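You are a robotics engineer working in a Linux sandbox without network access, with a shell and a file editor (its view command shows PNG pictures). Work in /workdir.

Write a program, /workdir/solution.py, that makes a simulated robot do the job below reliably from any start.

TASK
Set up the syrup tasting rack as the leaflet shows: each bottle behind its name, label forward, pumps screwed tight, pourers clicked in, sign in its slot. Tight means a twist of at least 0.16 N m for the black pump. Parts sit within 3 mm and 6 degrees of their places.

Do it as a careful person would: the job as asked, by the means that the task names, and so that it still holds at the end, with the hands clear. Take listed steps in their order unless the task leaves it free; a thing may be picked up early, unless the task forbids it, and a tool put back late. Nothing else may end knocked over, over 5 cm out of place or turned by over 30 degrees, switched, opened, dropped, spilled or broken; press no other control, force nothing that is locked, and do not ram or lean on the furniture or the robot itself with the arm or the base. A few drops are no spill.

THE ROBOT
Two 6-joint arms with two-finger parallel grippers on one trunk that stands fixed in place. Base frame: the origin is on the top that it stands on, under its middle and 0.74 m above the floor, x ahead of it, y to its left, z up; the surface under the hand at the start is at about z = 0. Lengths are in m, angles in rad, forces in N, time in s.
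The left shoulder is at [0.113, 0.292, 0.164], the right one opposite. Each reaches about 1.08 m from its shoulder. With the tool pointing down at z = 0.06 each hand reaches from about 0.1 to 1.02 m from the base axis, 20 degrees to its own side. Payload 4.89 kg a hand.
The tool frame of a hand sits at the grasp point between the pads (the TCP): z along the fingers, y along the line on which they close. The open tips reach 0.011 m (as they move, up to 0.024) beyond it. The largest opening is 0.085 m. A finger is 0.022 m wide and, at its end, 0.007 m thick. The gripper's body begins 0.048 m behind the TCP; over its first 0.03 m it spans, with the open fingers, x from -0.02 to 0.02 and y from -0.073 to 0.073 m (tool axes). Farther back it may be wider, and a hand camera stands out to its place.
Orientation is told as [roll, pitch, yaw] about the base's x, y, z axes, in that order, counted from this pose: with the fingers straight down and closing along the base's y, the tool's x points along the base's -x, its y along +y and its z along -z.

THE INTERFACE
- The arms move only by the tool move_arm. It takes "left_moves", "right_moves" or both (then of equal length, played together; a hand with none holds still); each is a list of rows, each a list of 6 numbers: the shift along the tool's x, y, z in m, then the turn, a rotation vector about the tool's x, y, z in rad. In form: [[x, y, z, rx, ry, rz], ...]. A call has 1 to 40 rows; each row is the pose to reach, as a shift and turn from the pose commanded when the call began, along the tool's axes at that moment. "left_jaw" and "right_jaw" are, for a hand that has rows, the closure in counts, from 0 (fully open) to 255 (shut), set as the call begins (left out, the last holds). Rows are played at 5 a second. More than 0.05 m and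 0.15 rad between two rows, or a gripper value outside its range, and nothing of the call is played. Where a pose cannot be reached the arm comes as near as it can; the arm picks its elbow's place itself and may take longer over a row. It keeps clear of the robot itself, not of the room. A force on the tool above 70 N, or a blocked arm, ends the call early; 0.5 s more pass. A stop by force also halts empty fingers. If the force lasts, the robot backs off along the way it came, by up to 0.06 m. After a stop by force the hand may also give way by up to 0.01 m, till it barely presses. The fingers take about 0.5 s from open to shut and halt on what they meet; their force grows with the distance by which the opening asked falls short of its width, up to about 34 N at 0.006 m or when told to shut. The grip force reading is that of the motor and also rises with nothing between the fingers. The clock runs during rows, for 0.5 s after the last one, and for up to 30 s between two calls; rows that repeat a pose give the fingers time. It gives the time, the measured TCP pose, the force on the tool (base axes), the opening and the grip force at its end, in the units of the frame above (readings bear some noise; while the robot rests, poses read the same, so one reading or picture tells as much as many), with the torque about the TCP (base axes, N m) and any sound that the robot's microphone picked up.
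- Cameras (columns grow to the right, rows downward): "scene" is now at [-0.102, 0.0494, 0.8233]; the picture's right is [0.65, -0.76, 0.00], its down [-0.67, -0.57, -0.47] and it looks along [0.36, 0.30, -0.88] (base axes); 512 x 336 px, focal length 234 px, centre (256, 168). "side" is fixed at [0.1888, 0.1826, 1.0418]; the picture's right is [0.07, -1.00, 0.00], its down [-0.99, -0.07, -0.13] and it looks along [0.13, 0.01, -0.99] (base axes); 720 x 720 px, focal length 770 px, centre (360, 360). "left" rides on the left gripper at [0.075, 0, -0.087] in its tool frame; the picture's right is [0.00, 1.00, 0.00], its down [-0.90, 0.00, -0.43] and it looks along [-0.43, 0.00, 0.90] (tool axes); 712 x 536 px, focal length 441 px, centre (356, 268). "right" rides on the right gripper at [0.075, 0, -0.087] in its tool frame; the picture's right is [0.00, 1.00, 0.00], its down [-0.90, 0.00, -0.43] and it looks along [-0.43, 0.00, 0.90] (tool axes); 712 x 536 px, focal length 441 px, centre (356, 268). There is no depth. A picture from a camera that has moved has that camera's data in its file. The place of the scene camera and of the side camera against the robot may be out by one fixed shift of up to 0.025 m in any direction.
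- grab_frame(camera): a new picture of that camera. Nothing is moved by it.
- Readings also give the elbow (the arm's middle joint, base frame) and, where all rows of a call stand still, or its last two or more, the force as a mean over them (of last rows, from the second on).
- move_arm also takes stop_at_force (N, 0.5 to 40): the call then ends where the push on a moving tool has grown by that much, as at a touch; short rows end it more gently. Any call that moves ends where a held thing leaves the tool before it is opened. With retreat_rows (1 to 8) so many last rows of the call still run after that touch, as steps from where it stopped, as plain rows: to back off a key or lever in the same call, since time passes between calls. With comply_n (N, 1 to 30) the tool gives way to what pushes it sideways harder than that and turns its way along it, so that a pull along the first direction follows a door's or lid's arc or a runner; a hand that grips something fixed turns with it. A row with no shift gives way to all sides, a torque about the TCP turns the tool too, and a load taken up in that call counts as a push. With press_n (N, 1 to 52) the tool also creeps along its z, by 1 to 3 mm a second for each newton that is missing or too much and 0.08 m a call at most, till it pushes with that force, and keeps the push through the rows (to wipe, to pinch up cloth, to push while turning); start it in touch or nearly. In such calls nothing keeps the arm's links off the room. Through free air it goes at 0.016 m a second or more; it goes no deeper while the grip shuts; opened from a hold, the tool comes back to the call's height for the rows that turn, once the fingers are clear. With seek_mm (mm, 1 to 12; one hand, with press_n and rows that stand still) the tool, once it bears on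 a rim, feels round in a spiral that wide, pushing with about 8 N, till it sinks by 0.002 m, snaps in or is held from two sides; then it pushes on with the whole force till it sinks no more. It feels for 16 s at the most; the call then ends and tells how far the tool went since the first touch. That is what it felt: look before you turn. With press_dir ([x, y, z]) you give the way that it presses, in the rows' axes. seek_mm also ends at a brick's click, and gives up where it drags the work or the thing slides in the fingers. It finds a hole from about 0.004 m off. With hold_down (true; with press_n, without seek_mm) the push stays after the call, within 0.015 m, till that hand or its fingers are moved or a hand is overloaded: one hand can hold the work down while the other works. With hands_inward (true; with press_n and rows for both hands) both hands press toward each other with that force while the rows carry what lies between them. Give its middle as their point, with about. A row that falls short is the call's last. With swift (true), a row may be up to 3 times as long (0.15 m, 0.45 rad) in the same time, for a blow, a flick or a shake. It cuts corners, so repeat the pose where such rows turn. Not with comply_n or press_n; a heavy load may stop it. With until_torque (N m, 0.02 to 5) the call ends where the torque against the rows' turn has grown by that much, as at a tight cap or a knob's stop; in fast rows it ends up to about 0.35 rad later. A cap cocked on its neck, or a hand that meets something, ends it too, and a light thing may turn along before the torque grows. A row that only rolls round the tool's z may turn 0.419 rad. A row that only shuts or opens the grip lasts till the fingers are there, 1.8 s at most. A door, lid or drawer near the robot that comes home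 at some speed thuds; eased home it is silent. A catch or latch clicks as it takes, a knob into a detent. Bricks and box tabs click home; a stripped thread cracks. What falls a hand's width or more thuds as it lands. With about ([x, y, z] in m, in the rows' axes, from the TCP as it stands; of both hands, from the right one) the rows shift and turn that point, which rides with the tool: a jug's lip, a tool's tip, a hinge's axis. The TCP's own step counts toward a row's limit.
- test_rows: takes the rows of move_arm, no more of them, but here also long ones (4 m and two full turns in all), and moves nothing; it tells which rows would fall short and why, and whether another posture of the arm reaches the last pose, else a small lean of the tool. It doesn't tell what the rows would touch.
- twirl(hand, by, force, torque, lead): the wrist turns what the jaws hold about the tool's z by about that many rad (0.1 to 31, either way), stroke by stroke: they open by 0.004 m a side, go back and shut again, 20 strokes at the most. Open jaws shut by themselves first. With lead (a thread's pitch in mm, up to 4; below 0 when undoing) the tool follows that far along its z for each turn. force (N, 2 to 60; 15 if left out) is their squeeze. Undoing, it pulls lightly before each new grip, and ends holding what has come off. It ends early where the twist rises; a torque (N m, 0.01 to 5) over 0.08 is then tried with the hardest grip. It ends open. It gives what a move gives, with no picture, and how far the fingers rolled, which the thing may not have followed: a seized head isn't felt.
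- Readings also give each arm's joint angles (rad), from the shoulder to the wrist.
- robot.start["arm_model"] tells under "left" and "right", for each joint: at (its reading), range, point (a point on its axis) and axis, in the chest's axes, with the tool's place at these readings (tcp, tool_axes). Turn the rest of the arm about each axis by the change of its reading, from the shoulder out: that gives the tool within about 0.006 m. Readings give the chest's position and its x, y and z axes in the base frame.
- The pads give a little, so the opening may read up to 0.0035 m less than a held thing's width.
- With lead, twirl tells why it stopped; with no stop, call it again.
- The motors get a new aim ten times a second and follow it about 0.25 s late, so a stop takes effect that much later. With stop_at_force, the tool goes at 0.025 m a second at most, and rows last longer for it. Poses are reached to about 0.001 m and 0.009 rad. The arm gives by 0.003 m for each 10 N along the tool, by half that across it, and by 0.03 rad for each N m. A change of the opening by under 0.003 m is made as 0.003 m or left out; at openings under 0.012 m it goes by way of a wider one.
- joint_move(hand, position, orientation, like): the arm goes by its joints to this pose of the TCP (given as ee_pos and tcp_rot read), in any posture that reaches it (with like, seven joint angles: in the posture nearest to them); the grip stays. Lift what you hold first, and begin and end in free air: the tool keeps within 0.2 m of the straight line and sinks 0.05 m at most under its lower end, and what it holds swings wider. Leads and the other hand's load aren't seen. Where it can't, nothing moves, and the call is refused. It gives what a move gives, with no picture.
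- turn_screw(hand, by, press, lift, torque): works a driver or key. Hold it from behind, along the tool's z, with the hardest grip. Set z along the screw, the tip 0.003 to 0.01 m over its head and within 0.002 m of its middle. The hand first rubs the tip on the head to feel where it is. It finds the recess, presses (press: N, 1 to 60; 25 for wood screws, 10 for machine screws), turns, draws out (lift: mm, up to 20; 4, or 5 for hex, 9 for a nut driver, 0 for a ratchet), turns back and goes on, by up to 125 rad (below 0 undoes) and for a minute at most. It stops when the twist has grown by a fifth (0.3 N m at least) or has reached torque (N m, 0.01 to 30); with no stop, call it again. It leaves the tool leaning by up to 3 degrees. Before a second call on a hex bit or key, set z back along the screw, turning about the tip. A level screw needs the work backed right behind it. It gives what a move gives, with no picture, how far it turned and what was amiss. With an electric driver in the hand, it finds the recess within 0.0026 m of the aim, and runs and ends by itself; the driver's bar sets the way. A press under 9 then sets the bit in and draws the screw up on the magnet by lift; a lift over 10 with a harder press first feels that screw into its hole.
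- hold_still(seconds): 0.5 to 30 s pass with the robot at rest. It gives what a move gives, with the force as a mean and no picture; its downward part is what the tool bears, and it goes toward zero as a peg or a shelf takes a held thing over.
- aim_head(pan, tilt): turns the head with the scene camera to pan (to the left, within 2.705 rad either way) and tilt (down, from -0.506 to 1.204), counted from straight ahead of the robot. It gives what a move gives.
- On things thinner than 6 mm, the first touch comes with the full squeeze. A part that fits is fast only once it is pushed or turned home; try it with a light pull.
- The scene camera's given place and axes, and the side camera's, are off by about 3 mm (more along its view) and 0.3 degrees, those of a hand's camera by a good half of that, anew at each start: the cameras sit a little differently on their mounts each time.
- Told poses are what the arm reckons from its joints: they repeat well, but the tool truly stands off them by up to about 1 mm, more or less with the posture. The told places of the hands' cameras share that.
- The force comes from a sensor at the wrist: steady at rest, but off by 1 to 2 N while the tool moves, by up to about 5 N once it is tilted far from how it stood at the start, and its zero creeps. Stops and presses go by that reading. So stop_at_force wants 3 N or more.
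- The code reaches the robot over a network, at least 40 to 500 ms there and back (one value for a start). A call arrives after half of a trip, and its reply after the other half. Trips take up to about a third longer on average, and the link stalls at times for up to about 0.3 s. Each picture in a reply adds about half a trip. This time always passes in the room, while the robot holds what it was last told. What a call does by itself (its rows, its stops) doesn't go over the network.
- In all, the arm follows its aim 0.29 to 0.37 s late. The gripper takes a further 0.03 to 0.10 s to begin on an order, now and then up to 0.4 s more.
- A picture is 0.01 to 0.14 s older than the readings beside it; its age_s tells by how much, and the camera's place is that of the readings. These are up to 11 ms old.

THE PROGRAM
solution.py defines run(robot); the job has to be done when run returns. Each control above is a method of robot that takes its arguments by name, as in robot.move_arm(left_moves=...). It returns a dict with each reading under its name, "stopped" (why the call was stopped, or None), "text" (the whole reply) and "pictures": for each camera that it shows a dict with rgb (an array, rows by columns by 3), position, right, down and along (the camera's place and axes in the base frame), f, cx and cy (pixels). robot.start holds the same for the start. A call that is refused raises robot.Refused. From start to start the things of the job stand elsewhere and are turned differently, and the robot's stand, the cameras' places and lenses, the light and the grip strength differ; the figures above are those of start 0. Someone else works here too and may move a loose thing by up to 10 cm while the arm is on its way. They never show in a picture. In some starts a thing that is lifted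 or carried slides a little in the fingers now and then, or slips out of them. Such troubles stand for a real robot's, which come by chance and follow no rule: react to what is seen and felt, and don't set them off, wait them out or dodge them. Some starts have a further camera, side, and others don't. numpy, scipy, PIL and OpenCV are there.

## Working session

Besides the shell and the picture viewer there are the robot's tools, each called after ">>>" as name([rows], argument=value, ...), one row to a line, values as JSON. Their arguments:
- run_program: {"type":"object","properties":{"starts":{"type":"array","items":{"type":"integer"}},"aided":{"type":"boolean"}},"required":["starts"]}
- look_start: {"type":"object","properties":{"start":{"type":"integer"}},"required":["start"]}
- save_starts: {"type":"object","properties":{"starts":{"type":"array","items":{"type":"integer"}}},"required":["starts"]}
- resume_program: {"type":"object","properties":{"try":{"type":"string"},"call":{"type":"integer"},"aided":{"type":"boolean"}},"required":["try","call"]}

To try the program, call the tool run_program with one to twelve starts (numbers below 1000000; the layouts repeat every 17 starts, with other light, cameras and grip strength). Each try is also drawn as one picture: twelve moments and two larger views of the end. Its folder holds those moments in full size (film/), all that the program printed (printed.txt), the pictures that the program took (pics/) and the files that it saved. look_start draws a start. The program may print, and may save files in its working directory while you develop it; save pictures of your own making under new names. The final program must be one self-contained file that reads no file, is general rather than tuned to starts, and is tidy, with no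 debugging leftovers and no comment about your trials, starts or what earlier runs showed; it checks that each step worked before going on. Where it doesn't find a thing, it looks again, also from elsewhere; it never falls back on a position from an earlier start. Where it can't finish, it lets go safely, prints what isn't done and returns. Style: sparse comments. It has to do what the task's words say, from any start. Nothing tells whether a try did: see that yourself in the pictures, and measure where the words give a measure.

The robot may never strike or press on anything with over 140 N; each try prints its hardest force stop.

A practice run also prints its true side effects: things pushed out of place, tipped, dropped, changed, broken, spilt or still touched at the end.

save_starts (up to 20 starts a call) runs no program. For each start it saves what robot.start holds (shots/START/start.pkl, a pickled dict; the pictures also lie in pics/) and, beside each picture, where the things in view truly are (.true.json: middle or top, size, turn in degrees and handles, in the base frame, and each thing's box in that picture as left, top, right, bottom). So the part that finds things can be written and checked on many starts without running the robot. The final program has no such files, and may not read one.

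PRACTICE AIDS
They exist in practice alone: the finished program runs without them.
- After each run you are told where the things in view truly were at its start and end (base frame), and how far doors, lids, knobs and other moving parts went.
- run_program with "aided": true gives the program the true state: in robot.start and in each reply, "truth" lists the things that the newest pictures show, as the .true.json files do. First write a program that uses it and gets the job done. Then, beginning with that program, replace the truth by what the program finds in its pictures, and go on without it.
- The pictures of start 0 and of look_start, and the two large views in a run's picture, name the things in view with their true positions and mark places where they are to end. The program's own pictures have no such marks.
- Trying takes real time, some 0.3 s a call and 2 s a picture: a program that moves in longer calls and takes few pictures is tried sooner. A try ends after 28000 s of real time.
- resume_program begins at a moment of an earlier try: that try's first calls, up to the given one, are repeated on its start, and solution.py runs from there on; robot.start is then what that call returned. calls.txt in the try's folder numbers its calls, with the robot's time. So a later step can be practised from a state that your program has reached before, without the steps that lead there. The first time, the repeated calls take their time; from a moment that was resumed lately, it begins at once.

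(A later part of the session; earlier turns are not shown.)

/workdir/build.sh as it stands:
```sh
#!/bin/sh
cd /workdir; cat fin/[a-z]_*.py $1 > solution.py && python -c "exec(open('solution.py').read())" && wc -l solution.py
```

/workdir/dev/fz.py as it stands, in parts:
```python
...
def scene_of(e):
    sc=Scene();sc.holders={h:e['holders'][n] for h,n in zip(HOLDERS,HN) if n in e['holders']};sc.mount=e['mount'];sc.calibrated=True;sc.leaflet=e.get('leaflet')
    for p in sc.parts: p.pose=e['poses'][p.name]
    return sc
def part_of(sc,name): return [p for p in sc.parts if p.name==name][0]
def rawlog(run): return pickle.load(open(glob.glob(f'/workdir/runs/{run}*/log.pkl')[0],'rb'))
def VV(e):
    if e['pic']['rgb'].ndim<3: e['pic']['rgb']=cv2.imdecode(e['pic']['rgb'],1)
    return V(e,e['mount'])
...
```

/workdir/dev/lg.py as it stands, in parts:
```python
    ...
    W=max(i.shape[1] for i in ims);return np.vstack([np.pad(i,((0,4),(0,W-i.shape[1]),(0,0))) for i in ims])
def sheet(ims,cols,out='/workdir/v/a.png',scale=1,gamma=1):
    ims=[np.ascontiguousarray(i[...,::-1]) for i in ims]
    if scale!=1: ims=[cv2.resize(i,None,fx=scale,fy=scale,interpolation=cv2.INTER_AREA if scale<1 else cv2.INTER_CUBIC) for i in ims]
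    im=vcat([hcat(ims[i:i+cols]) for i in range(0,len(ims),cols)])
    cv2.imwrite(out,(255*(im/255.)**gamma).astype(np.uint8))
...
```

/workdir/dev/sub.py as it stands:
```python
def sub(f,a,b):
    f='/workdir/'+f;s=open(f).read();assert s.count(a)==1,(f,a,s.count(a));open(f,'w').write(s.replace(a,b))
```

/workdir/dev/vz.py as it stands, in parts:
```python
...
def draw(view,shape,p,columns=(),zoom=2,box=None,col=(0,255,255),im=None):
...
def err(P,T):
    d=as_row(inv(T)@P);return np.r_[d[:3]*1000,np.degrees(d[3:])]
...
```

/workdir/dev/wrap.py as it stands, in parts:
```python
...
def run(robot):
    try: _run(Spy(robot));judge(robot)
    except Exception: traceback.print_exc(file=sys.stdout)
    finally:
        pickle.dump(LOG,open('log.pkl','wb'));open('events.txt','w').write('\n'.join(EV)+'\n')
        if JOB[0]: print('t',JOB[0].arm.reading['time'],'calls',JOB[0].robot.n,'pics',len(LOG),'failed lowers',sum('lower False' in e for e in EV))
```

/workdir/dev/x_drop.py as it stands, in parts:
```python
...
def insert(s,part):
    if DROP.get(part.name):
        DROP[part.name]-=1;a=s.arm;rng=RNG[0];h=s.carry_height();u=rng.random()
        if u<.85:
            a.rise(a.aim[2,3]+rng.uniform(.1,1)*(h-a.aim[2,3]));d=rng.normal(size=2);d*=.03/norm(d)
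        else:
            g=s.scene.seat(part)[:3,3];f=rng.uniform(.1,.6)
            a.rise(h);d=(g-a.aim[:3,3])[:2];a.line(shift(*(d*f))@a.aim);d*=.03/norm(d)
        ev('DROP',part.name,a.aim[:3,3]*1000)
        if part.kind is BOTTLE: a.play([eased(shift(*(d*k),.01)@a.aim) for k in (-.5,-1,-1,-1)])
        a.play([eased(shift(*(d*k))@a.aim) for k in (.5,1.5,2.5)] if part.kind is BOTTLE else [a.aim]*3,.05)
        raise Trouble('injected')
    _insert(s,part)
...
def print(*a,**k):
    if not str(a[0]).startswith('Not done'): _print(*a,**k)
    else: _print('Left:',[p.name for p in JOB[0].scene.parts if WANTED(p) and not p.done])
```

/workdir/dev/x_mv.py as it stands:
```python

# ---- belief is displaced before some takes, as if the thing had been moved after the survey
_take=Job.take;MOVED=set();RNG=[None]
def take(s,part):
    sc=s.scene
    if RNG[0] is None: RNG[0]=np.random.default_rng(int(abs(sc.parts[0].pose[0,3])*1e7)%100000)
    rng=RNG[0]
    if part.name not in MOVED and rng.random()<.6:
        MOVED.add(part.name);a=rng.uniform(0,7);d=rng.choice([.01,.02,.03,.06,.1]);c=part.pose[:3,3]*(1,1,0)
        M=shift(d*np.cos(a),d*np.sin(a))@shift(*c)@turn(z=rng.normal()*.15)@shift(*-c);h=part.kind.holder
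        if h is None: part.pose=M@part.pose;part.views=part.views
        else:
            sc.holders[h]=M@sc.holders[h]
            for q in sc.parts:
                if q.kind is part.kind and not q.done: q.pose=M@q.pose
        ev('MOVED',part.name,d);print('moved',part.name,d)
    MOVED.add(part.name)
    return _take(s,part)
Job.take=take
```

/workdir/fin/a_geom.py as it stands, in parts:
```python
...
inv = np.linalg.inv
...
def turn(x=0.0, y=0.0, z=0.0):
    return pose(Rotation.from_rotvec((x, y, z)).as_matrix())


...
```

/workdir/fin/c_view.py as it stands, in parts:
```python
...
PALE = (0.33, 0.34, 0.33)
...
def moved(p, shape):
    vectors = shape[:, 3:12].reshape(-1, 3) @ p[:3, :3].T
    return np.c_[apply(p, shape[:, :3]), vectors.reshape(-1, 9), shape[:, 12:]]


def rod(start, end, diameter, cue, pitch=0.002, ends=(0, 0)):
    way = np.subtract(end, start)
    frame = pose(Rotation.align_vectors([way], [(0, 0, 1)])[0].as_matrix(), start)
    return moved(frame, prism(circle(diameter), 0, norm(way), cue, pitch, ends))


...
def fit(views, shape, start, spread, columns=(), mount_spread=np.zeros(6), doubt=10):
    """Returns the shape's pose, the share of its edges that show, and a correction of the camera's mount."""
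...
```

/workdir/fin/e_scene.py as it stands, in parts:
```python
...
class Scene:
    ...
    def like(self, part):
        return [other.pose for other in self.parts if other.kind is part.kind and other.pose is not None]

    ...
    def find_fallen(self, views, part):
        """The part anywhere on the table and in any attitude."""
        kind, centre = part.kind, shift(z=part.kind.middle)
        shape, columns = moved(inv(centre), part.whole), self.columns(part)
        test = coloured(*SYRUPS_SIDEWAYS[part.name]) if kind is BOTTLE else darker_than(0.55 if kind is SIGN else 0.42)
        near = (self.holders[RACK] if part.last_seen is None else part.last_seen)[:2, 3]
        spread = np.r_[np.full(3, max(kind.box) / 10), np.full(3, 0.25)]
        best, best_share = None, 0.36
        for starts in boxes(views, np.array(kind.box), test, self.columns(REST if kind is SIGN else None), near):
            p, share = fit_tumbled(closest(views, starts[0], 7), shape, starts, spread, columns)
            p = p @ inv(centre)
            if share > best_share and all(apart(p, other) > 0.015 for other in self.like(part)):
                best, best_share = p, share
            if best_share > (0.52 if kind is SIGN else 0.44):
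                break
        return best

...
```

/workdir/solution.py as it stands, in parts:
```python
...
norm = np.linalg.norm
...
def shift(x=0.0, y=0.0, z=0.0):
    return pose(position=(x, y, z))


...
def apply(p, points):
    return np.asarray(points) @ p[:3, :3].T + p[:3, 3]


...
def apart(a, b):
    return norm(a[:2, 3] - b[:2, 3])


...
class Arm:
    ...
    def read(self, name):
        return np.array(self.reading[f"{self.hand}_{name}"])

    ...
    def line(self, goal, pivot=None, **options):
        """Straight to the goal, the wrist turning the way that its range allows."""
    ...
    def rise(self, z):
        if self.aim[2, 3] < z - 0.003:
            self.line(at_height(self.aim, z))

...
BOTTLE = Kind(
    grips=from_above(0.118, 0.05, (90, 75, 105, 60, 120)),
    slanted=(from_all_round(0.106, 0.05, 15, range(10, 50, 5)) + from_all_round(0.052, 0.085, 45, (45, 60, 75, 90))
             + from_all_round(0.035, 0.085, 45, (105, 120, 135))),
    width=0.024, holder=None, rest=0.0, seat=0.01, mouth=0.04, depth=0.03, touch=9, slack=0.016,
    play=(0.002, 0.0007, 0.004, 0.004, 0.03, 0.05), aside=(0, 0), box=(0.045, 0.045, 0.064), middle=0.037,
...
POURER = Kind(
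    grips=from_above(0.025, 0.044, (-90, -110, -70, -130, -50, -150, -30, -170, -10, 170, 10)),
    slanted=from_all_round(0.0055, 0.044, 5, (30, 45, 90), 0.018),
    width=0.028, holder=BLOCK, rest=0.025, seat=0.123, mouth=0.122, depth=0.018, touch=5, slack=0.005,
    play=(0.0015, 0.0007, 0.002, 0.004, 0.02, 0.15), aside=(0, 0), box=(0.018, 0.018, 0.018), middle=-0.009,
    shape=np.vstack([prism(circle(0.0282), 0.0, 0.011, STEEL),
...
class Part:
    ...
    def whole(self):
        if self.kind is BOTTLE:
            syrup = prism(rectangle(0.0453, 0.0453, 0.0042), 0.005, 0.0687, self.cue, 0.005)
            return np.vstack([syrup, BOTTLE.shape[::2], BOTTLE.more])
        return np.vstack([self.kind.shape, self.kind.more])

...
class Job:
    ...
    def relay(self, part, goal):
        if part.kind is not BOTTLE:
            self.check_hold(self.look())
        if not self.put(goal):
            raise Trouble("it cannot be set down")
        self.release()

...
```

>>> run_program(starts=[182,183,184,185], aided=true)

```text
start 182: the program ran to its end; ended at 1138 s after 631 calls; force stops 0; side effects: none; picture: runs/033_start182/film.png
truly, at the start (base frame, m): tasting rack middle [0.208, 0.196, 0.02], turned -134.0 degrees; rose sample bottle middle [0.435, 0.274, 0.056], turned 13.0 degrees; mint sample bottle middle [0.489, 0.159, 0.056], turned -123.0 degrees; mango sample bottle middle [0.377, 0.18, 0.056], turned -118.0 degrees; blueberry sample bottle middle [0.409, 0.375, 0.056], turned 118.0 degrees; caramel sample bottle middle [0.53, 0.381, 0.056], turned 88.0 degrees; tasting sign middle [0.191, -0.014, 0.061], turned -142.0 degrees; black pump middle [0.408, 0.065, 0.084], turned 45.0 degrees; black pump middle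 [0.359, 0.017, 0.084], turned 45.0 degrees; black pump middle [0.311, -0.031, 0.084], turned 45.0 degrees; steel pourer middle [0.321, 0.116, 0.045], turned -143.0 degrees; steel pourer middle [0.268, 0.076, 0.045], turned -143.0 degrees; pump stand middle [0.349, 0.027, 0.052], turned -45.0 degrees; leaflet middle [0.588, -0.017, 0.133], turned -124.0 degrees; pourer block middle [0.295, 0.095, 0.013], turned -143.0 degrees; sign rest middle [0.191, -0.014, 0.013], turned -142.0 degrees
truly, at the end (base frame, m): tasting rack middle [0.208, 0.196, 0.02], turned -134.0 degrees; rose sample bottle middle [0.332, 0.325, 0.066], turned -134.0 degrees; mint sample bottle middle [0.283, 0.273, 0.066], turned -134.0 degrees; mango sample bottle middle [0.233, 0.221, 0.066], turned -134.0 degrees; blueberry sample bottle middle [0.183, 0.17, 0.066], turned -134.0 degrees; caramel sample bottle middle [0.133, 0.117, 0.066], turned -134.0 degrees; tasting sign middle [0.08, 0.065, 0.065], turned -134.0 degrees; black pump middle [0.123, 0.127, 0.086], turned -134.0 degrees; black pump middle [0.223, 0.23, 0.086], turned -133.0 degrees; black pump middle [0.322, 0.335, 0.086], turned -134.0 degrees; steel pourer middle [0.182, 0.171, 0.142], turned -134.0 degrees; steel pourer middle [0.282, 0.274, 0.142], turned -133.0 degrees; pourer block middle [0.295, 0.095, 0.013], turned -143.0 degrees; pump stand middle [0.349, 0.027, 0.052], turned -45.0 degrees; sign rest middle [0.191, -0.014, 0.013], turned -142.0 degrees; leaflet middle [0.588, -0.017, 0.133], turned -124.0 degrees
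moved blueberry 0.03
blueberry: it is not where it was
moved caramel 0.01
moved rose pump 0.06
rose pump: it is not where it was
moved caramel pump 0.02
caramel pump: it is not where it was
moved mint pourer 0.01
The rack is set up.
JUDGE xy mango pump 1.5, yaw mango pump 1, z/unseen []
t 1135.7 calls 629 pics 91 failed lowers 0

start 183: the program ran to its end; ended at 1304 s after 689 calls; force stops 0; side effects: none; picture: runs/033_start183/film.png
truly, at the start (base frame, m): tasting rack middle [0.234, 0.283, 0.02], turned -130.0 degrees; rose sample bottle middle [0.408, 0.288, 0.056], turned -130.0 degrees; mint sample bottle middle [0.448, 0.124, 0.056], turned -138.0 degrees; mango sample bottle middle [0.372, 0.215, 0.056], turned -129.0 degrees; blueberry sample bottle middle [0.516, 0.377, 0.056], turned -121.0 degrees; caramel sample bottle middle [0.543, 0.229, 0.056], turned 6.0 degrees; tasting sign middle [0.16, 0.008, 0.061], turned -117.0 degrees; black pump middle [0.377, 0.058, 0.084], turned 55.0 degrees; black pump middle [0.338, 0.002, 0.084], turned 55.0 degrees; black pump middle [0.299, -0.054, 0.084], turned 55.0 degrees; steel pourer middle [0.272, 0.149, 0.045], turned -151.0 degrees; steel pourer middle [0.215, 0.116, 0.045], turned -151.0 degrees; pump stand middle [0.327, 0.01, 0.052], turned -35.0 degrees; pourer block middle [0.244, 0.131, 0.013], turned -151.0 degrees; sign rest middle [0.16, 0.008, 0.013], turned -117.0 degrees; leaflet middle [0.72, 0.087, 0.133], turned -137.0 degrees
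truly, at the end (base frame, m): tasting rack middle [0.234, 0.283, 0.02], turned -130.0 degrees; rose sample bottle middle [0.349, 0.42, 0.066], turned -130.0 degrees; mint sample bottle middle [0.303, 0.366, 0.066], turned -130.0 degrees; mango sample bottle middle [0.257, 0.31, 0.066], turned -131.0 degrees; blueberry sample bottle middle [0.21, 0.256, 0.066], turned -130.0 degrees; caramel sample bottle middle [0.165, 0.199, 0.066], turned -130.0 degrees; tasting sign middle [0.116, 0.142, 0.065], turned -130.0 degrees; black pump middle [0.154, 0.209, 0.086], turned -130.0 degrees; black pump middle [0.246, 0.32, 0.086], turned -130.0 degrees; black pump middle [0.338, 0.429, 0.086], turned -130.0 degrees; steel pourer middle [0.209, 0.257, 0.142], turned -130.0 degrees; steel pourer middle [0.302, 0.367, 0.142], turned -129.0 degrees; pourer block middle [0.244, 0.131, 0.013], turned -151.0 degrees; pump stand middle [0.327, 0.01, 0.052], turned -35.0 degrees; sign rest middle [0.162, 0.008, 0.013], turned -120.0 degrees
moved rose 0.02
moved rose pump 0.06
rose pump: it is not where it was
moved caramel pump 0.03
caramel pump: it is not where it was
moved mint pourer 0.02
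mint pourer: it is not where it was
moved sign 0.02
sign: it does not go in
The rack is set up.
JUDGE xy caramel 1.3, yaw mint pourer 1, z/unseen []
t 1300.6 calls 687 pics 99 failed lowers 9

start 184: the program ran to its end; ended at 969 s after 551 calls; force stops 0; side effects: none; picture: runs/033_start184/film.png
truly, at the start (base frame, m): tasting rack middle [0.215, 0.267, 0.02], turned -144.0 degrees; rose sample bottle middle [0.411, 0.262, 0.056], turned -120.0 degrees; mint sample bottle middle [0.409, 0.128, 0.056], turned -157.0 degrees; mango sample bottle middle [0.36, 0.21, 0.056], turned -137.0 degrees; blueberry sample bottle middle [0.53, 0.319, 0.056], turned -137.0 degrees; caramel sample bottle middle [0.536, 0.171, 0.056], turned -108.0 degrees; tasting sign middle [0.18, 0.061, 0.061], turned -132.0 degrees; black pump middle [0.369, 0.023, 0.084], turned 59.0 degrees; black pump middle [0.334, -0.035, 0.084], turned 59.0 degrees; black pump middle [0.298, -0.093, 0.084], turned 59.0 degrees; steel pourer middle [0.302, 0.166, 0.045], turned -143.0 degrees; steel pourer middle [0.25, 0.127, 0.045], turned -143.0 degrees; pump stand middle [0.321, -0.027, 0.052], turned -31.0 degrees; pourer block middle [0.277, 0.145, 0.013], turned -143.0 degrees; sign rest middle [0.18, 0.061, 0.013], turned -132.0 degrees; leaflet middle [0.684, 0.097, 0.133], turned -134.0 degrees
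truly, at the end (base frame, m): tasting rack middle [0.215, 0.267, 0.02], turned -144.0 degrees; rose sample bottle middle [0.362, 0.372, 0.066], turned -145.0 degrees; mint sample bottle middle [0.303, 0.331, 0.066], turned -144.0 degrees; mango sample bottle middle [0.245, 0.288, 0.066], turned -146.0 degrees; blueberry sample bottle middle [0.185, 0.247, 0.066], turned -144.0 degrees; caramel sample bottle middle [0.128, 0.204, 0.066], turned -146.0 degrees; tasting sign middle [0.068, 0.16, 0.065], turned -144.0 degrees; black pump middle [0.12, 0.216, 0.086], turned -145.0 degrees; black pump middle [0.237, 0.299, 0.086], turned -145.0 degrees; black pump middle [0.354, 0.384, 0.086], turned -146.0 degrees; steel pourer middle [0.184, 0.248, 0.142], turned -142.0 degrees; steel pourer middle [0.302, 0.332, 0.142], turned -146.0 degrees; pourer block middle [0.277, 0.145, 0.013], turned -143.0 degrees; pump stand middle [0.321, -0.027, 0.052], turned -31.0 degrees; sign rest middle [0.18, 0.061, 0.013], turned -131.0 degrees; leaflet middle [0.684, 0.097, 0.133], turned -134.0 degrees
moved mango 0.02
moved rose 0.03
moved rose pump 0.03
rose pump: it is not where it was
moved blueberry pourer 0.01
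moved sign 0.1
sign: the fingers did not close on it
The rack is set up.
JUDGE xy rose 1.6, yaw blueberry pourer 2, z/unseen []
t 966.9 calls 549 pics 72 failed lowers 0

start 185: the program ran to its end; ended at 1026 s after 570 calls; force stops 0; side effects: none; picture: runs/033_start185/film.png
truly, at the start (base frame, m): tasting rack middle [0.201, 0.232, 0.02], turned -144.0 degrees; rose sample bottle middle [0.421, 0.265, 0.056], turned -148.0 degrees; mint sample bottle middle [0.408, 0.124, 0.056], turned -158.0 degrees; mango sample bottle middle [0.358, 0.212, 0.056], turned -148.0 degrees; blueberry sample bottle middle [0.492, 0.325, 0.056], turned -152.0 degrees; caramel sample bottle middle [0.545, 0.249, 0.056], turned -168.0 degrees; tasting sign middle [0.242, -0.026, 0.061], turned -157.0 degrees; black pump middle [0.479, 0.054, 0.084], turned 44.0 degrees; black pump middle [0.43, 0.007, 0.084], turned 44.0 degrees; black pump middle [0.381, -0.04, 0.084], turned 44.0 degrees; steel pourer middle [0.285, 0.155, 0.045], turned -131.0 degrees; steel pourer middle [0.241, 0.106, 0.045], turned -131.0 degrees; pump stand middle [0.42, 0.017, 0.052], turned -46.0 degrees; leaflet middle [0.663, 0.009, 0.133], turned -136.0 degrees; pourer block middle [0.264, 0.13, 0.013], turned -131.0 degrees; sign rest middle [0.242, -0.026, 0.013], turned -157.0 degrees
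truly, at the end (base frame, m): tasting rack middle [0.201, 0.232, 0.02], turned -144.0 degrees; rose sample bottle middle [0.346, 0.338, 0.066], turned -145.0 degrees; mint sample bottle middle [0.289, 0.296, 0.066], turned -144.0 degrees; mango sample bottle middle [0.23, 0.253, 0.066], turned -145.0 degrees; blueberry sample bottle middle [0.171, 0.211, 0.066], turned -144.0 degrees; caramel sample bottle middle [0.114, 0.168, 0.066], turned -145.0 degrees; tasting sign middle [0.053, 0.125, 0.065], turned -144.0 degrees; black pump middle [0.106, 0.18, 0.086], turned -145.0 degrees; black pump middle [0.221, 0.265, 0.086], turned -144.0 degrees; black pump middle [0.338, 0.349, 0.086], turned -145.0 degrees; steel pourer middle [0.17, 0.212, 0.142], turned -144.0 degrees; steel pourer middle [0.288, 0.297, 0.142], turned -143.0 degrees; pourer block middle [0.264, 0.13, 0.013], turned -131.0 degrees; pump stand middle [0.42, 0.017, 0.052], turned -46.0 degrees; sign rest middle [0.242, -0.026, 0.013], turned -157.0 degrees; leaflet middle [0.663, 0.009, 0.133], turned -136.0 degrees
moved mint 0.06
mint: it is not where it was
moved mango 0.01
moved rose 0.06
rose: it is not where it was
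moved blueberry 0.01
moved mint pourer 0.03
mint pourer: it is not where it was
The rack is set up.
JUDGE xy mango pump 1.0, yaw rose 1, z/unseen []
t 1023.5 calls 568 pics 77 failed lowers 0
```

```bash
cd /workdir && ./build.sh && python - <<'E'
import ast,re,collections
s=open('solution.py').read();t=ast.parse(s)
words=collections.Counter(re.findall(r'[A-Za-z_]\w*',s))
for n in ast.walk(t):
    names=[]
    if isinstance(n,(ast.FunctionDef,ast.ClassDef)): names=[n.name]
    elif isinstance(n,ast.Name) and isinstance(n.ctx,ast.Store): names=[n.id]
    elif isinstance(n,ast.alias): names=[n.asname or n.name]
    elif isinstance(n,ast.Attribute) and isinstance(n.ctx,ast.Store): names=[n.attr]
    for x in names:
        if words[x]<2: print('unused',x)
for f in ast.walk(t):
    if isinstance(f,ast.FunctionDef):
        loads={n.id for n in ast.walk(f) if isinstance(n,ast.Name) and isinstance(n.ctx,ast.Load)}
        for x in {n.id for n in ast.walk(f) if isinstance(n,ast.Name) and isinstance(n.ctx,ast.Store)}|{a.arg for a in f.args.args}:
            if x not in loads and x not in('_','self'): print('unused local',f.name,x)
for i,l in enumerate(s.splitlines(),1):
    if len(l)>120: print(i,len(l),l)
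E
grep -l -i "crack" runs/0{26,29,31,32,33}*/events.txt; cat runs/0{29,32,33}*/events.txt | grep -o "heard: [a-z, ]*" | sort | uniq -c
```

```text
1352 solution.py
unused run
415 123         score = support[np.arange(len(support)), np.clip(shifts.round().astype(int) + reach + 1, 0, 2 * reach + 2)].mean(1)
433 122         step = np.linalg.solve(weighted @ motion + np.diag(spreads ** -2), weighted @ (1.5 * miss) - drift / spreads ** 2)
663 123     more=np.vstack([rod((0, 0, 0.03), (0, 0, 0.039), 0.021, DARK), rod((0, 0, -0.08), (0, 0, -0.03), 0.005, PALE, 0.005)]),
     44 heard: snap
```

```bash
cd /workdir && python - <<'E'
exec(open('dev/sub.py').read())
sub('fin/c_view.py','''        score = support[np.arange(len(support)), np.clip(shifts.round().astype(int) + reach + 1, 0, 2 * reach + 2)].mean(1)
''','''        cells = np.clip(shifts.round().astype(int) + reach + 1, 0, 2 * reach + 2)
        score = support[np.arange(len(support)), cells].mean(1)
''')
sub('fin/c_view.py','''        step = np.linalg.solve(weighted @ motion + np.diag(spreads ** -2), weighted @ (1.5 * miss) - drift / spreads ** 2)
''','''        step = np.linalg.solve(weighted @ motion + np.diag(spreads ** -2),
                               weighted @ (1.5 * miss) - drift / spreads ** 2)
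''')
sub('fin/d_things.py','''DARK), rod((0, 0, -0.08), (0, 0, -0.03), 0.005, PALE, 0.005)]),''','''DARK),
                    rod((0, 0, -0.08), (0, 0, -0.03), 0.005, PALE, 0.005)]),''')
exec(open('/workdir/dev/fz.py').read())
ims=[]
for r,i,name in (('031_start164',69,'blueberry pourer'),('031_start164',84,'blueberry pourer'),('031_start162',68,'caramel pump')):
    L=rawlog(r);e=L[i];sc=scene_of(e);p=part_of(sc,name);v=VV(e);g=e['grip']
    shape=moved(inv(g),p.whole)
    for play in (p.kind.play,(.004,.001,.004,.03,.2,.15)):
        tool,sh,_=fit([v],shape,v.tool,play);print(r,i,e['tag'],round(sh,2),err(tool,v.tool))
    ims.append(draw(v,p.whole,tool@inv(g),(),zoom=2,box=(120,130,0)))
cv2.imwrite('/workdir/v/a.png',np.hstack(ims)[...,::-1])
E
```

```text
031_start164 69 relay 0.3 [ -1.2   0.9  -0.7   0.   -0.5 -14.4]
031_start164 69 relay 0.35 [ -5.4   0.   -1.1   0.9   5.2 -21.5]
031_start164 84 relay 0.41 [-2.9  0.9  0.1 -0.  -0.8 -4.1]
031_start164 84 relay 0.44 [-5.4  0.8  2.8 -1.  -1.5 -4.5]
031_start162 68 relay 0.44 [-4.1 -0.2 -1.  -0.1 -2.9  1.7]
031_start162 68 relay 0.47 [-4.6 -0.7 -0.7 -2.  -1.3  1.6]
```

View /workdir/v/a.png

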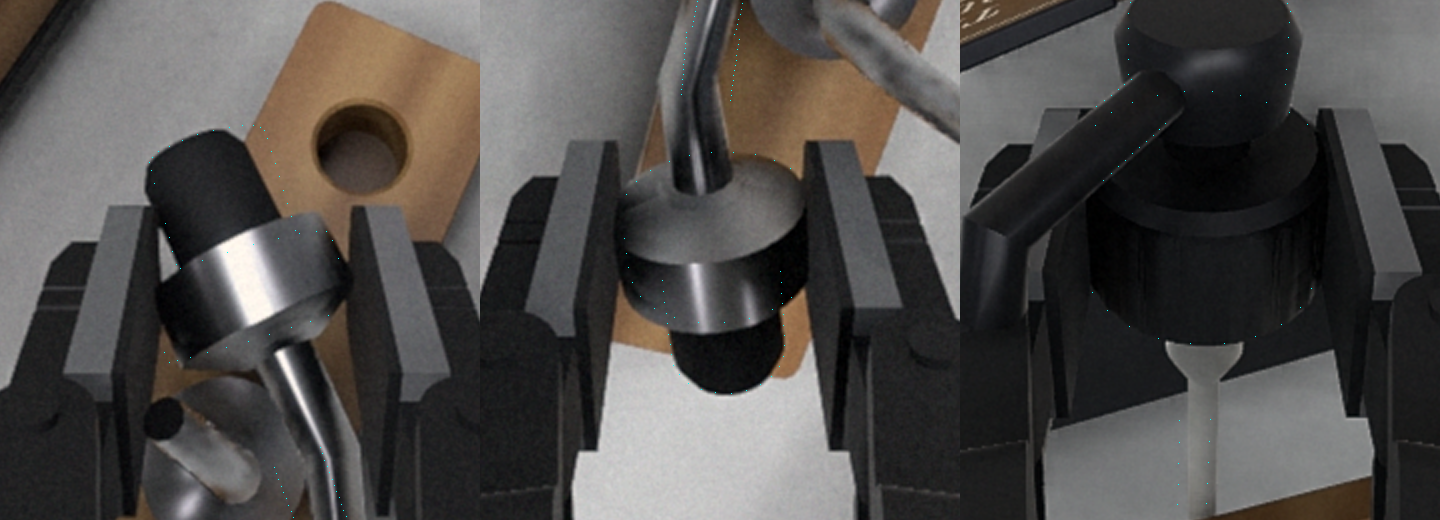

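```bash
cd /workdir && python - <<'E'
exec(open('/workdir/dev/fz.py').read())
ims=[]
for r,i,name in (('031_start164',69,'blueberry pourer'),('031_start164',84,'blueberry pourer'),('031_start162',68,'caramel pump')):
    L=rawlog(r);e=L[i];sc=scene_of(e);p=part_of(sc,name);v=VV(e);g=e['grip'];P0=v.tool@inv(g)
    res=[fit([v],p.whole,P0@turn(z=k*np.pi/4)@turn(*t),(.003,)*3+(.2,.2,.3))[:2] for k in range(8) for t in ((0,0,0),)]
    res.sort(key=lambda x:-x[1])
    for P,sh in res[:3]: print(r,i,round(sh,2),err(P,P0))
    ims.append(draw(v,p.whole,res[0][0],(),zoom=2,box=(120,130,0)))
cv2.imwrite('/workdir/v/a.png',np.hstack(ims)[...,::-1])
E
```

```text
031_start164 69 0.39 [-0.5 -1.4  3.1  6.9 13.4 -3. ]
031_start164 69 0.34 [   0.2   -0.1    3.   -23.8   12.7 -165.7]
031_start164 69 0.28 [ 1.2  0.5  3.  10.6 12.3 32.4]
031_start164 84 0.47 [-0.1 -1.2 -2.7 -6.3 -7.7 70.2]
031_start164 84 0.46 [ 0.1 -2.5 -2.2 -1.8 -8.5 81.6]
031_start164 84 0.42 [ 0.3 -2.9 -0.5 -1.6 -3.2 26.4]
031_start162 68 0.5 [  0.6  -1.   -0.8  13.   10.2 -21.9]
031_start162 68 0.5 [ 0.5 -0.8 -1.2 16.3 -0.6 58.6]
031_start162 68 0.43 [   0.5   -0.8   -1.1   -1.7   19.9 -134.1]
```

View /workdir/v/a.png

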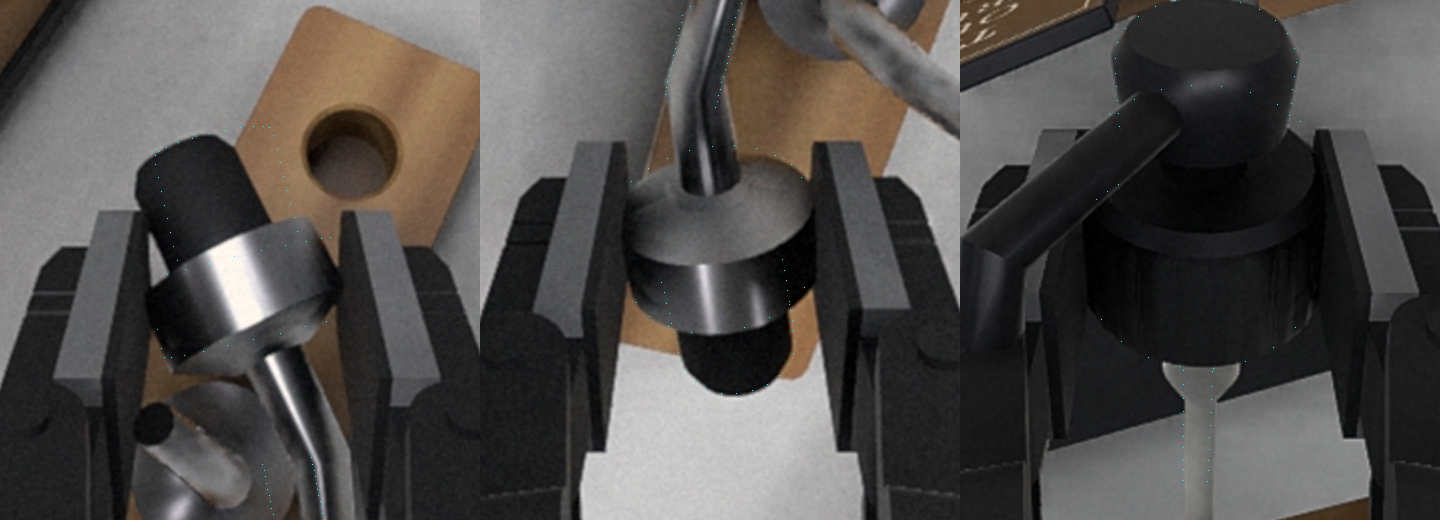

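```bash
cd /workdir && python - <<'E'
exec(open('dev/sub.py').read())
sub('fin/e_scene.py','''            if share > best_share and all(apart(p, other) > 0.015 for other in self.like(part)):
''','''            sunk = apply(p, part.whole[:, :3])[:, 2].min() < -0.015
            if share > best_share and not sunk and all(apart(p, other) > 0.015 for other in self.like(part)):
''')
sub('dev/x_drop.py','''        if u<.85:''','''        if part.kind is not BOTTLE:
            a.rise(a.aim[2,3]+rng.uniform(.02,.08));d=rng.normal(size=2);d*=.03/norm(d);a.line(shift(*(d*.35))@a.aim)
        elif u<.85:''')
E
cat > dev/x_top.py <<'E'
def CHOOSE(P,rng): return [P[8].name]
def WANTED(p): return p.kind is POURER
E
./build.sh "dev/wrap.py dev/x_drop.py dev/x_top.py"; sed -i 's/_run(Spy(robot));judge(robot)/_run(Spy(robot))/' solution.py
```

```text
1475 solution.py
```

>>> run_program(starts=[188,189,190,192,194,196], aided=true)

```text
start 188: the program ran to its end; ended at 691 s after 459 calls; force stops 0; side effects: none; picture: runs/034_start188/film.png
truly, at the start (base frame, m): tasting rack middle [0.211, 0.255, 0.02], turned -135.0 degrees; rose sample bottle middle [0.409, 0.263, 0.056], turned -91.0 degrees; mint sample bottle middle [0.442, 0.114, 0.056], turned -51.0 degrees; mango sample bottle middle [0.338, 0.209, 0.056], turned -126.0 degrees; blueberry sample bottle middle [0.456, 0.36, 0.056], turned -112.0 degrees; caramel sample bottle middle [0.497, 0.229, 0.056], turned -161.0 degrees; tasting sign middle [0.141, -0.005, 0.061], turned -144.0 degrees; black pump middle [0.309, -0.007, 0.084], turned 43.0 degrees; black pump middle [0.258, -0.053, 0.084], turned 43.0 degrees; black pump middle [0.208, -0.099, 0.084], turned 43.0 degrees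; steel pourer middle [0.282, 0.137, 0.045], turned -143.0 degrees; steel pourer middle [0.23, 0.098, 0.045], turned -143.0 degrees; leaflet middle [0.652, 0.078, 0.133], turned -143.0 degrees; pump stand middle [0.249, -0.042, 0.052], turned -47.0 degrees; pourer block middle [0.257, 0.116, 0.013], turned -143.0 degrees; sign rest middle [0.141, -0.005, 0.013], turned -144.0 degrees
truly, at the end (base frame, m): tasting rack middle [0.211, 0.255, 0.02], turned -135.0 degrees; rose sample bottle middle [0.338, 0.383, 0.066], turned -135.0 degrees; mint sample bottle middle [0.287, 0.332, 0.066], turned -135.0 degrees; mango sample bottle middle [0.237, 0.282, 0.066], turned -135.0 degrees; blueberry sample bottle middle [0.186, 0.23, 0.066], turned -135.0 degrees; caramel sample bottle middle [0.135, 0.179, 0.066], turned -135.0 degrees; tasting sign middle [0.141, -0.005, 0.061], turned -144.0 degrees; black pump middle [0.309, -0.007, 0.084], turned 43.0 degrees; black pump middle [0.258, -0.053, 0.084], turned 43.0 degrees; black pump middle [0.208, -0.099, 0.084], turned 43.0 degrees; steel pourer middle [0.185, 0.231, 0.142], turned -134.0 degrees; steel pourer middle [0.217, 0.1, 0.063], turned -157.0 degrees; pourer block middle [0.257, 0.116, 0.013], turned -143.0 degrees; pump stand middle [0.249, -0.042, 0.052], turned -47.0 degrees; leaflet middle [0.652, 0.078, 0.133], turned -143.0 degrees; sign rest middle [0.141, -0.005, 0.013], turned -144.0 degrees
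mint pourer: injected
blueberry pourer: the hand met something
mint pourer: it is not where it was
blueberry pourer: the hand met something
mint pourer: it is not where it was
blueberry pourer: the hand met something
mint pourer: it is not where it was
mint pourer: the hand met something
mint pourer: it is not where it was
mint pourer: it is not where it was
Left: ['mint pourer']
t 690.9 calls 459 pics 101 failed lowers 0

start 189: the program ran to its end; ended at 1248 s after 629 calls; force stops 0; side effects: none; picture: runs/034_start189/film.png
truly, at the start (base frame, m): tasting rack middle [0.211, 0.207, 0.02], turned -136.0 degrees; rose sample bottle middle [0.413, 0.25, 0.056], turned -127.0 degrees; mint sample bottle middle [0.463, 0.146, 0.056], turned -122.0 degrees; mango sample bottle middle [0.377, 0.183, 0.056], turned -127.0 degrees; blueberry sample bottle middle [0.464, 0.372, 0.056], turned -88.0 degrees; caramel sample bottle middle [0.522, 0.08, 0.056], turned -141.0 degrees; tasting sign middle [0.169, 0.01, 0.061], turned -134.0 degrees; black pump middle [0.387, 0.045, 0.084], turned 32.0 degrees; black pump middle [0.329, 0.008, 0.084], turned 32.0 degrees; black pump middle [0.272, -0.028, 0.084], turned 32.0 degrees; steel pourer middle [0.277, 0.15, 0.045], turned -128.0 degrees; steel pourer middle [0.236, 0.098, 0.045], turned -128.0 degrees; pump stand middle [0.322, 0.02, 0.052], turned -58.0 degrees; pourer block middle [0.258, 0.124, 0.013], turned -128.0 degrees; leaflet middle [0.664, 0.015, 0.133], turned -135.0 degrees; sign rest middle [0.169, 0.01, 0.013], turned -134.0 degrees
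truly, at the end (base frame, m): tasting rack middle [0.211, 0.207, 0.02], turned -136.0 degrees; rose sample bottle middle [0.34, 0.333, 0.066], turned -136.0 degrees; mint sample bottle middle [0.288, 0.284, 0.066], turned -136.0 degrees; mango sample bottle middle [0.237, 0.232, 0.066], turned -136.0 degrees; blueberry sample bottle middle [0.185, 0.182, 0.066], turned -136.0 degrees; caramel sample bottle middle [0.134, 0.133, 0.066], turned -136.0 degrees; tasting sign middle [0.169, 0.01, 0.061], turned -134.0 degrees; black pump middle [0.387, 0.045, 0.084], turned 32.0 degrees; black pump middle [0.329, 0.008, 0.084], turned 32.0 degrees; black pump middle [0.272, -0.028, 0.084], turned 32.0 degrees; steel pourer middle [0.184, 0.183, 0.142], turned -136.0 degrees; steel pourer middle [0.453, 0.196, 0.013], turned -163.0 degrees; pourer block middle [0.258, 0.123, 0.013], turned -128.0 degrees; pump stand middle [0.322, 0.02, 0.052], turned -58.0 degrees; sign rest middle [0.169, 0.01, 0.013], turned -134.0 degrees; leaflet middle [0.664, 0.015, 0.133], turned -135.0 degrees
mint pourer: injected
mint pourer: it is not where it was
mint pourer: it cannot be set down
mint pourer: it cannot be set down
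mint pourer: it is not where it was
mint pourer: it cannot be set down
Left: ['mint pourer']
t 1248.2 calls 629 pics 125 failed lowers 22

start 190: the program ran to its end; ended at 380 s after 242 calls; force stops 0; side effects: none; picture: runs/034_start190/film.png
truly, at the start (base frame, m): tasting rack middle [0.2, 0.259, 0.02], turned -132.0 degrees; rose sample bottle middle [0.42, 0.262, 0.056], turned -152.0 degrees; mint sample bottle middle [0.475, 0.137, 0.056], turned 107.0 degrees; mango sample bottle middle [0.347, 0.225, 0.056], turned -130.0 degrees; blueberry sample bottle middle [0.471, 0.347, 0.056], turned -141.0 degrees; caramel sample bottle middle [0.561, 0.268, 0.056], turned -138.0 degrees; tasting sign middle [0.171, 0.009, 0.061], turned -148.0 degrees; black pump middle [0.413, 0.061, 0.084], turned 42.0 degrees; black pump middle [0.362, 0.016, 0.084], turned 42.0 degrees; black pump middle [0.311, -0.029, 0.084], turned 42.0 degrees; steel pourer middle [0.28, 0.14, 0.045], turned -131.0 degrees; steel pourer middle [0.237, 0.091, 0.045], turned -131.0 degrees; pump stand middle [0.353, 0.027, 0.052], turned -48.0 degrees; leaflet middle [0.614, 0.005, 0.133], turned -143.0 degrees; pourer block middle [0.26, 0.115, 0.013], turned -131.0 degrees; sign rest middle [0.171, 0.009, 0.013], turned -148.0 degrees
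truly, at the end (base frame, m): tasting rack middle [0.2, 0.259, 0.02], turned -132.0 degrees; rose sample bottle middle [0.321, 0.394, 0.066], turned -132.0 degrees; mint sample bottle middle [0.272, 0.341, 0.066], turned -132.0 degrees; mango sample bottle middle [0.225, 0.287, 0.066], turned -132.0 degrees; blueberry sample bottle middle [0.176, 0.233, 0.066], turned -132.0 degrees; caramel sample bottle middle [0.129, 0.179, 0.066], turned -132.0 degrees; tasting sign middle [0.171, 0.009, 0.061], turned -148.0 degrees; black pump middle [0.413, 0.061, 0.084], turned 42.0 degrees; black pump middle [0.362, 0.016, 0.084], turned 42.0 degrees; black pump middle [0.311, -0.029, 0.084], turned 42.0 degrees; steel pourer middle [0.175, 0.234, 0.142], turned -132.0 degrees; steel pourer middle [0.271, 0.342, 0.142], turned -131.0 degrees; pourer block middle [0.264, 0.115, 0.013], turned -129.0 degrees; pump stand middle [0.353, 0.027, 0.052], turned -48.0 degrees; sign rest middle [0.171, 0.009, 0.013], turned -148.0 degrees; leaflet middle [0.614, 0.005, 0.133], turned -143.0 degrees
mint pourer: injected
Left: []
t 379.7 calls 242 pics 43 failed lowers 0

start 192: the program ran to its end; ended at 1014 s after 586 calls; force stops 0; side effects: none; picture: runs/034_start192/film.png
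truly, at the start (base frame, m): tasting rack middle [0.194, 0.216, 0.02], turned -131.0 degrees; rose sample bottle middle [0.371, 0.194, 0.056], turned 142.0 degrees; mint sample bottle middle [0.412, 0.082, 0.056], turned -141.0 degrees; mango sample bottle middle [0.28, 0.152, 0.056], turned -145.0 degrees; blueberry sample bottle middle [0.436, 0.313, 0.056], turned -141.0 degrees; caramel sample bottle middle [0.468, 0.155, 0.056], turned -157.0 degrees; tasting sign middle [0.117, -0.061, 0.061], turned -126.0 degrees; black pump middle [0.34, 0.026, 0.084], turned 45.0 degrees; black pump middle [0.292, -0.022, 0.084], turned 45.0 degrees; black pump middle [0.244, -0.07, 0.084], turned 45.0 degrees; steel pourer middle [0.229, 0.078, 0.045], turned -135.0 degrees; steel pourer middle [0.182, 0.032, 0.045], turned -135.0 degrees; leaflet middle [0.561, -0.017, 0.133], turned -136.0 degrees; pump stand middle [0.282, -0.012, 0.052], turned -45.0 degrees; pourer block middle [0.207, 0.054, 0.013], turned -135.0 degrees; sign rest middle [0.117, -0.061, 0.013], turned -126.0 degrees
truly, at the end (base frame, m): tasting rack middle [0.194, 0.216, 0.02], turned -131.0 degrees; rose sample bottle middle [0.312, 0.352, 0.066], turned -131.0 degrees; mint sample bottle middle [0.264, 0.299, 0.066], turned -131.0 degrees; mango sample bottle middle [0.217, 0.243, 0.066], turned -131.0 degrees; blueberry sample bottle middle [0.17, 0.19, 0.066], turned -131.0 degrees; caramel sample bottle middle [0.123, 0.135, 0.066], turned -131.0 degrees; tasting sign middle [0.117, -0.061, 0.061], turned -126.0 degrees; black pump middle [0.34, 0.026, 0.084], turned 45.0 degrees; black pump middle [0.292, -0.022, 0.084], turned 45.0 degrees; black pump middle [0.244, -0.07, 0.084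], turned 45.0 degrees; steel pourer middle [0.169, 0.191, 0.142], turned -129.0 degrees; steel pourer middle [0.385, 0.205, 0.013], turned -180.0 degrees; pump stand middle [0.282, -0.012, 0.052], turned -45.0 degrees; pourer block middle [0.201, 0.061, 0.013], turned -135.0 degrees; leaflet middle [0.561, -0.017, 0.133], turned -136.0 degrees
mint pourer: injected
mint pourer: it is not where it was
mint pourer: the hand cannot get at it
mint pourer: it cannot be set down
mint pourer: it cannot be set down
mint pourer: it is not where it was
Left: ['mint pourer']
t 1014.3 calls 586 pics 124 failed lowers 14

start 194: the program ran to its end; ended at 1107 s after 560 calls; force stops 0; side effects: none; picture: runs/034_start194/film.png
truly, at the start (base frame, m): tasting rack middle [0.197, 0.287, 0.02], turned -130.0 degrees; rose sample bottle middle [0.389, 0.277, 0.056], turned -137.0 degrees; mint sample bottle middle [0.452, 0.197, 0.056], turned -139.0 degrees; mango sample bottle middle [0.304, 0.242, 0.056], turned -126.0 degrees; blueberry sample bottle middle [0.444, 0.36, 0.056], turned -140.0 degrees; caramel sample bottle middle [0.513, 0.288, 0.056], turned -129.0 degrees; tasting sign middle [0.182, 0.002, 0.061], turned -149.0 degrees; black pump middle [0.371, 0.134, 0.084], turned 83.0 degrees; black pump middle [0.362, 0.066, 0.084], turned 83.0 degrees; black pump middle [0.354, -0.001, 0.084], turned 83.0 degrees; steel pourer middle [0.245, 0.188, 0.045], turned -139.0 degrees; steel pourer middle [0.196, 0.144, 0.045], turned -139.0 degrees; pump stand middle [0.348, 0.068, 0.052], turned -7.0 degrees; leaflet middle [0.621, 0.054, 0.133], turned -135.0 degrees; pourer block middle [0.222, 0.165, 0.013], turned -139.0 degrees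; sign rest middle [0.182, 0.002, 0.013], turned -149.0 degrees
truly, at the end (base frame, m): tasting rack middle [0.197, 0.287, 0.02], turned -130.0 degrees; rose sample bottle middle [0.312, 0.425, 0.066], turned -130.0 degrees; mint sample bottle middle [0.266, 0.37, 0.066], turned -130.0 degrees; mango sample bottle middle [0.219, 0.315, 0.066], turned -130.0 degrees; blueberry sample bottle middle [0.173, 0.26, 0.066], turned -130.0 degrees; caramel sample bottle middle [0.127, 0.205, 0.066], turned -130.0 degrees; tasting sign middle [0.182, 0.002, 0.061], turned -149.0 degrees; black pump middle [0.371, 0.134, 0.084], turned 83.0 degrees; black pump middle [0.362, 0.066, 0.084], turned 83.0 degrees; black pump middle [0.354, -0.001, 0.084], turned 83.0 degrees; steel pourer middle [0.172, 0.261, 0.142], turned -130.0 degrees; steel pourer middle [0.458, 0.26, 0.013], turned -122.0 degrees; pump stand middle [0.348, 0.068, 0.052], turned -7.0 degrees; pourer block middle [0.222, 0.165, 0.013], turned -139.0 degrees; sign rest middle [0.182, 0.002, 0.013], turned -149.0 degrees; leaflet middle [0.621, 0.054, 0.133], turned -135.0 degrees
mint pourer: injected
mint pourer: the fingers did not close on it
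mint pourer: the hand met something
mint pourer: it keeps moving
mint pourer: it keeps moving
mint pourer: the fingers did not close on it
Left: ['mint pourer']
t 1107.2 calls 560 pics 118 failed lowers 0

start 196: the program ran to its end; ended at 968 s after 520 calls; force stops 0; side effects: none; picture: runs/034_start196/film.png
truly, at the start (base frame, m): tasting rack middle [0.218, 0.285, 0.02], turned -148.0 degrees; rose sample bottle middle [0.432, 0.271, 0.056], turned -135.0 degrees; mint sample bottle middle [0.423, 0.101, 0.056], turned 165.0 degrees; mango sample bottle middle [0.358, 0.188, 0.056], turned -135.0 degrees; blueberry sample bottle middle [0.48, 0.336, 0.056], turned -124.0 degrees; caramel sample bottle middle [0.515, 0.162, 0.056], turned -126.0 degrees; tasting sign middle [0.19, 0.043, 0.061], turned -129.0 degrees; black pump middle [0.293, 0.008, 0.084], turned 54.0 degrees; black pump middle [0.254, -0.048, 0.084], turned 54.0 degrees; black pump middle [0.214, -0.103, 0.084], turned 54.0 degrees; steel pourer middle [0.297, 0.152, 0.045], turned -134.0 degrees; steel pourer middle [0.251, 0.105, 0.045], turned -134.0 degrees; leaflet middle [0.605, -0.001, 0.133], turned -125.0 degrees; pump stand middle [0.242, -0.039, 0.052], turned -36.0 degrees; pourer block middle [0.275, 0.127, 0.013], turned -134.0 degrees; sign rest middle [0.19, 0.043, 0.013], turned -129.0 degrees
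truly, at the end (base frame, m): tasting rack middle [0.218, 0.285, 0.02], turned -148.0 degrees; rose sample bottle middle [0.371, 0.381, 0.066], turned -148.0 degrees; mint sample bottle middle [0.31, 0.343, 0.066], turned -148.0 degrees; mango sample bottle middle [0.249, 0.305, 0.066], turned -148.0 degrees; blueberry sample bottle middle [0.188, 0.266, 0.066], turned -145.0 degrees; caramel sample bottle middle [0.127, 0.227, 0.066], turned -148.0 degrees; tasting sign middle [0.19, 0.043, 0.061], turned -129.0 degrees; black pump middle [0.293, 0.008, 0.084], turned 54.0 degrees; black pump middle [0.254, -0.048, 0.084], turned 54.0 degrees; black pump middle [0.214, -0.103, 0.084], turned 54.0 degrees; steel pourer middle [0.187, 0.268, 0.142], turned -145.0 degrees; steel pourer middle [0.244, 0.118, 0.051], turned -152.0 degrees; pourer block middle [0.274, 0.128, 0.013], turned -135.0 degrees; sign rest middle [0.19, 0.043, 0.013], turned -129.0 degrees; pump stand middle [0.242, -0.039, 0.052], turned -36.0 degrees; leaflet middle [0.605, -0.001, 0.133], turned -125.0 degrees
mint pourer: injected
blueberry pourer: the hand met something
mint pourer: it is not seen in the fingers
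blueberry pourer: it is not in its place
mint pourer: it is not where it was
mint pourer: it is not where it was
mint pourer: it is not where it was
mint pourer: it is not where it was
mint pourer: it is not where it was
Left: ['mint pourer']
t 968.1 calls 520 pics 110 failed lowers 0
```

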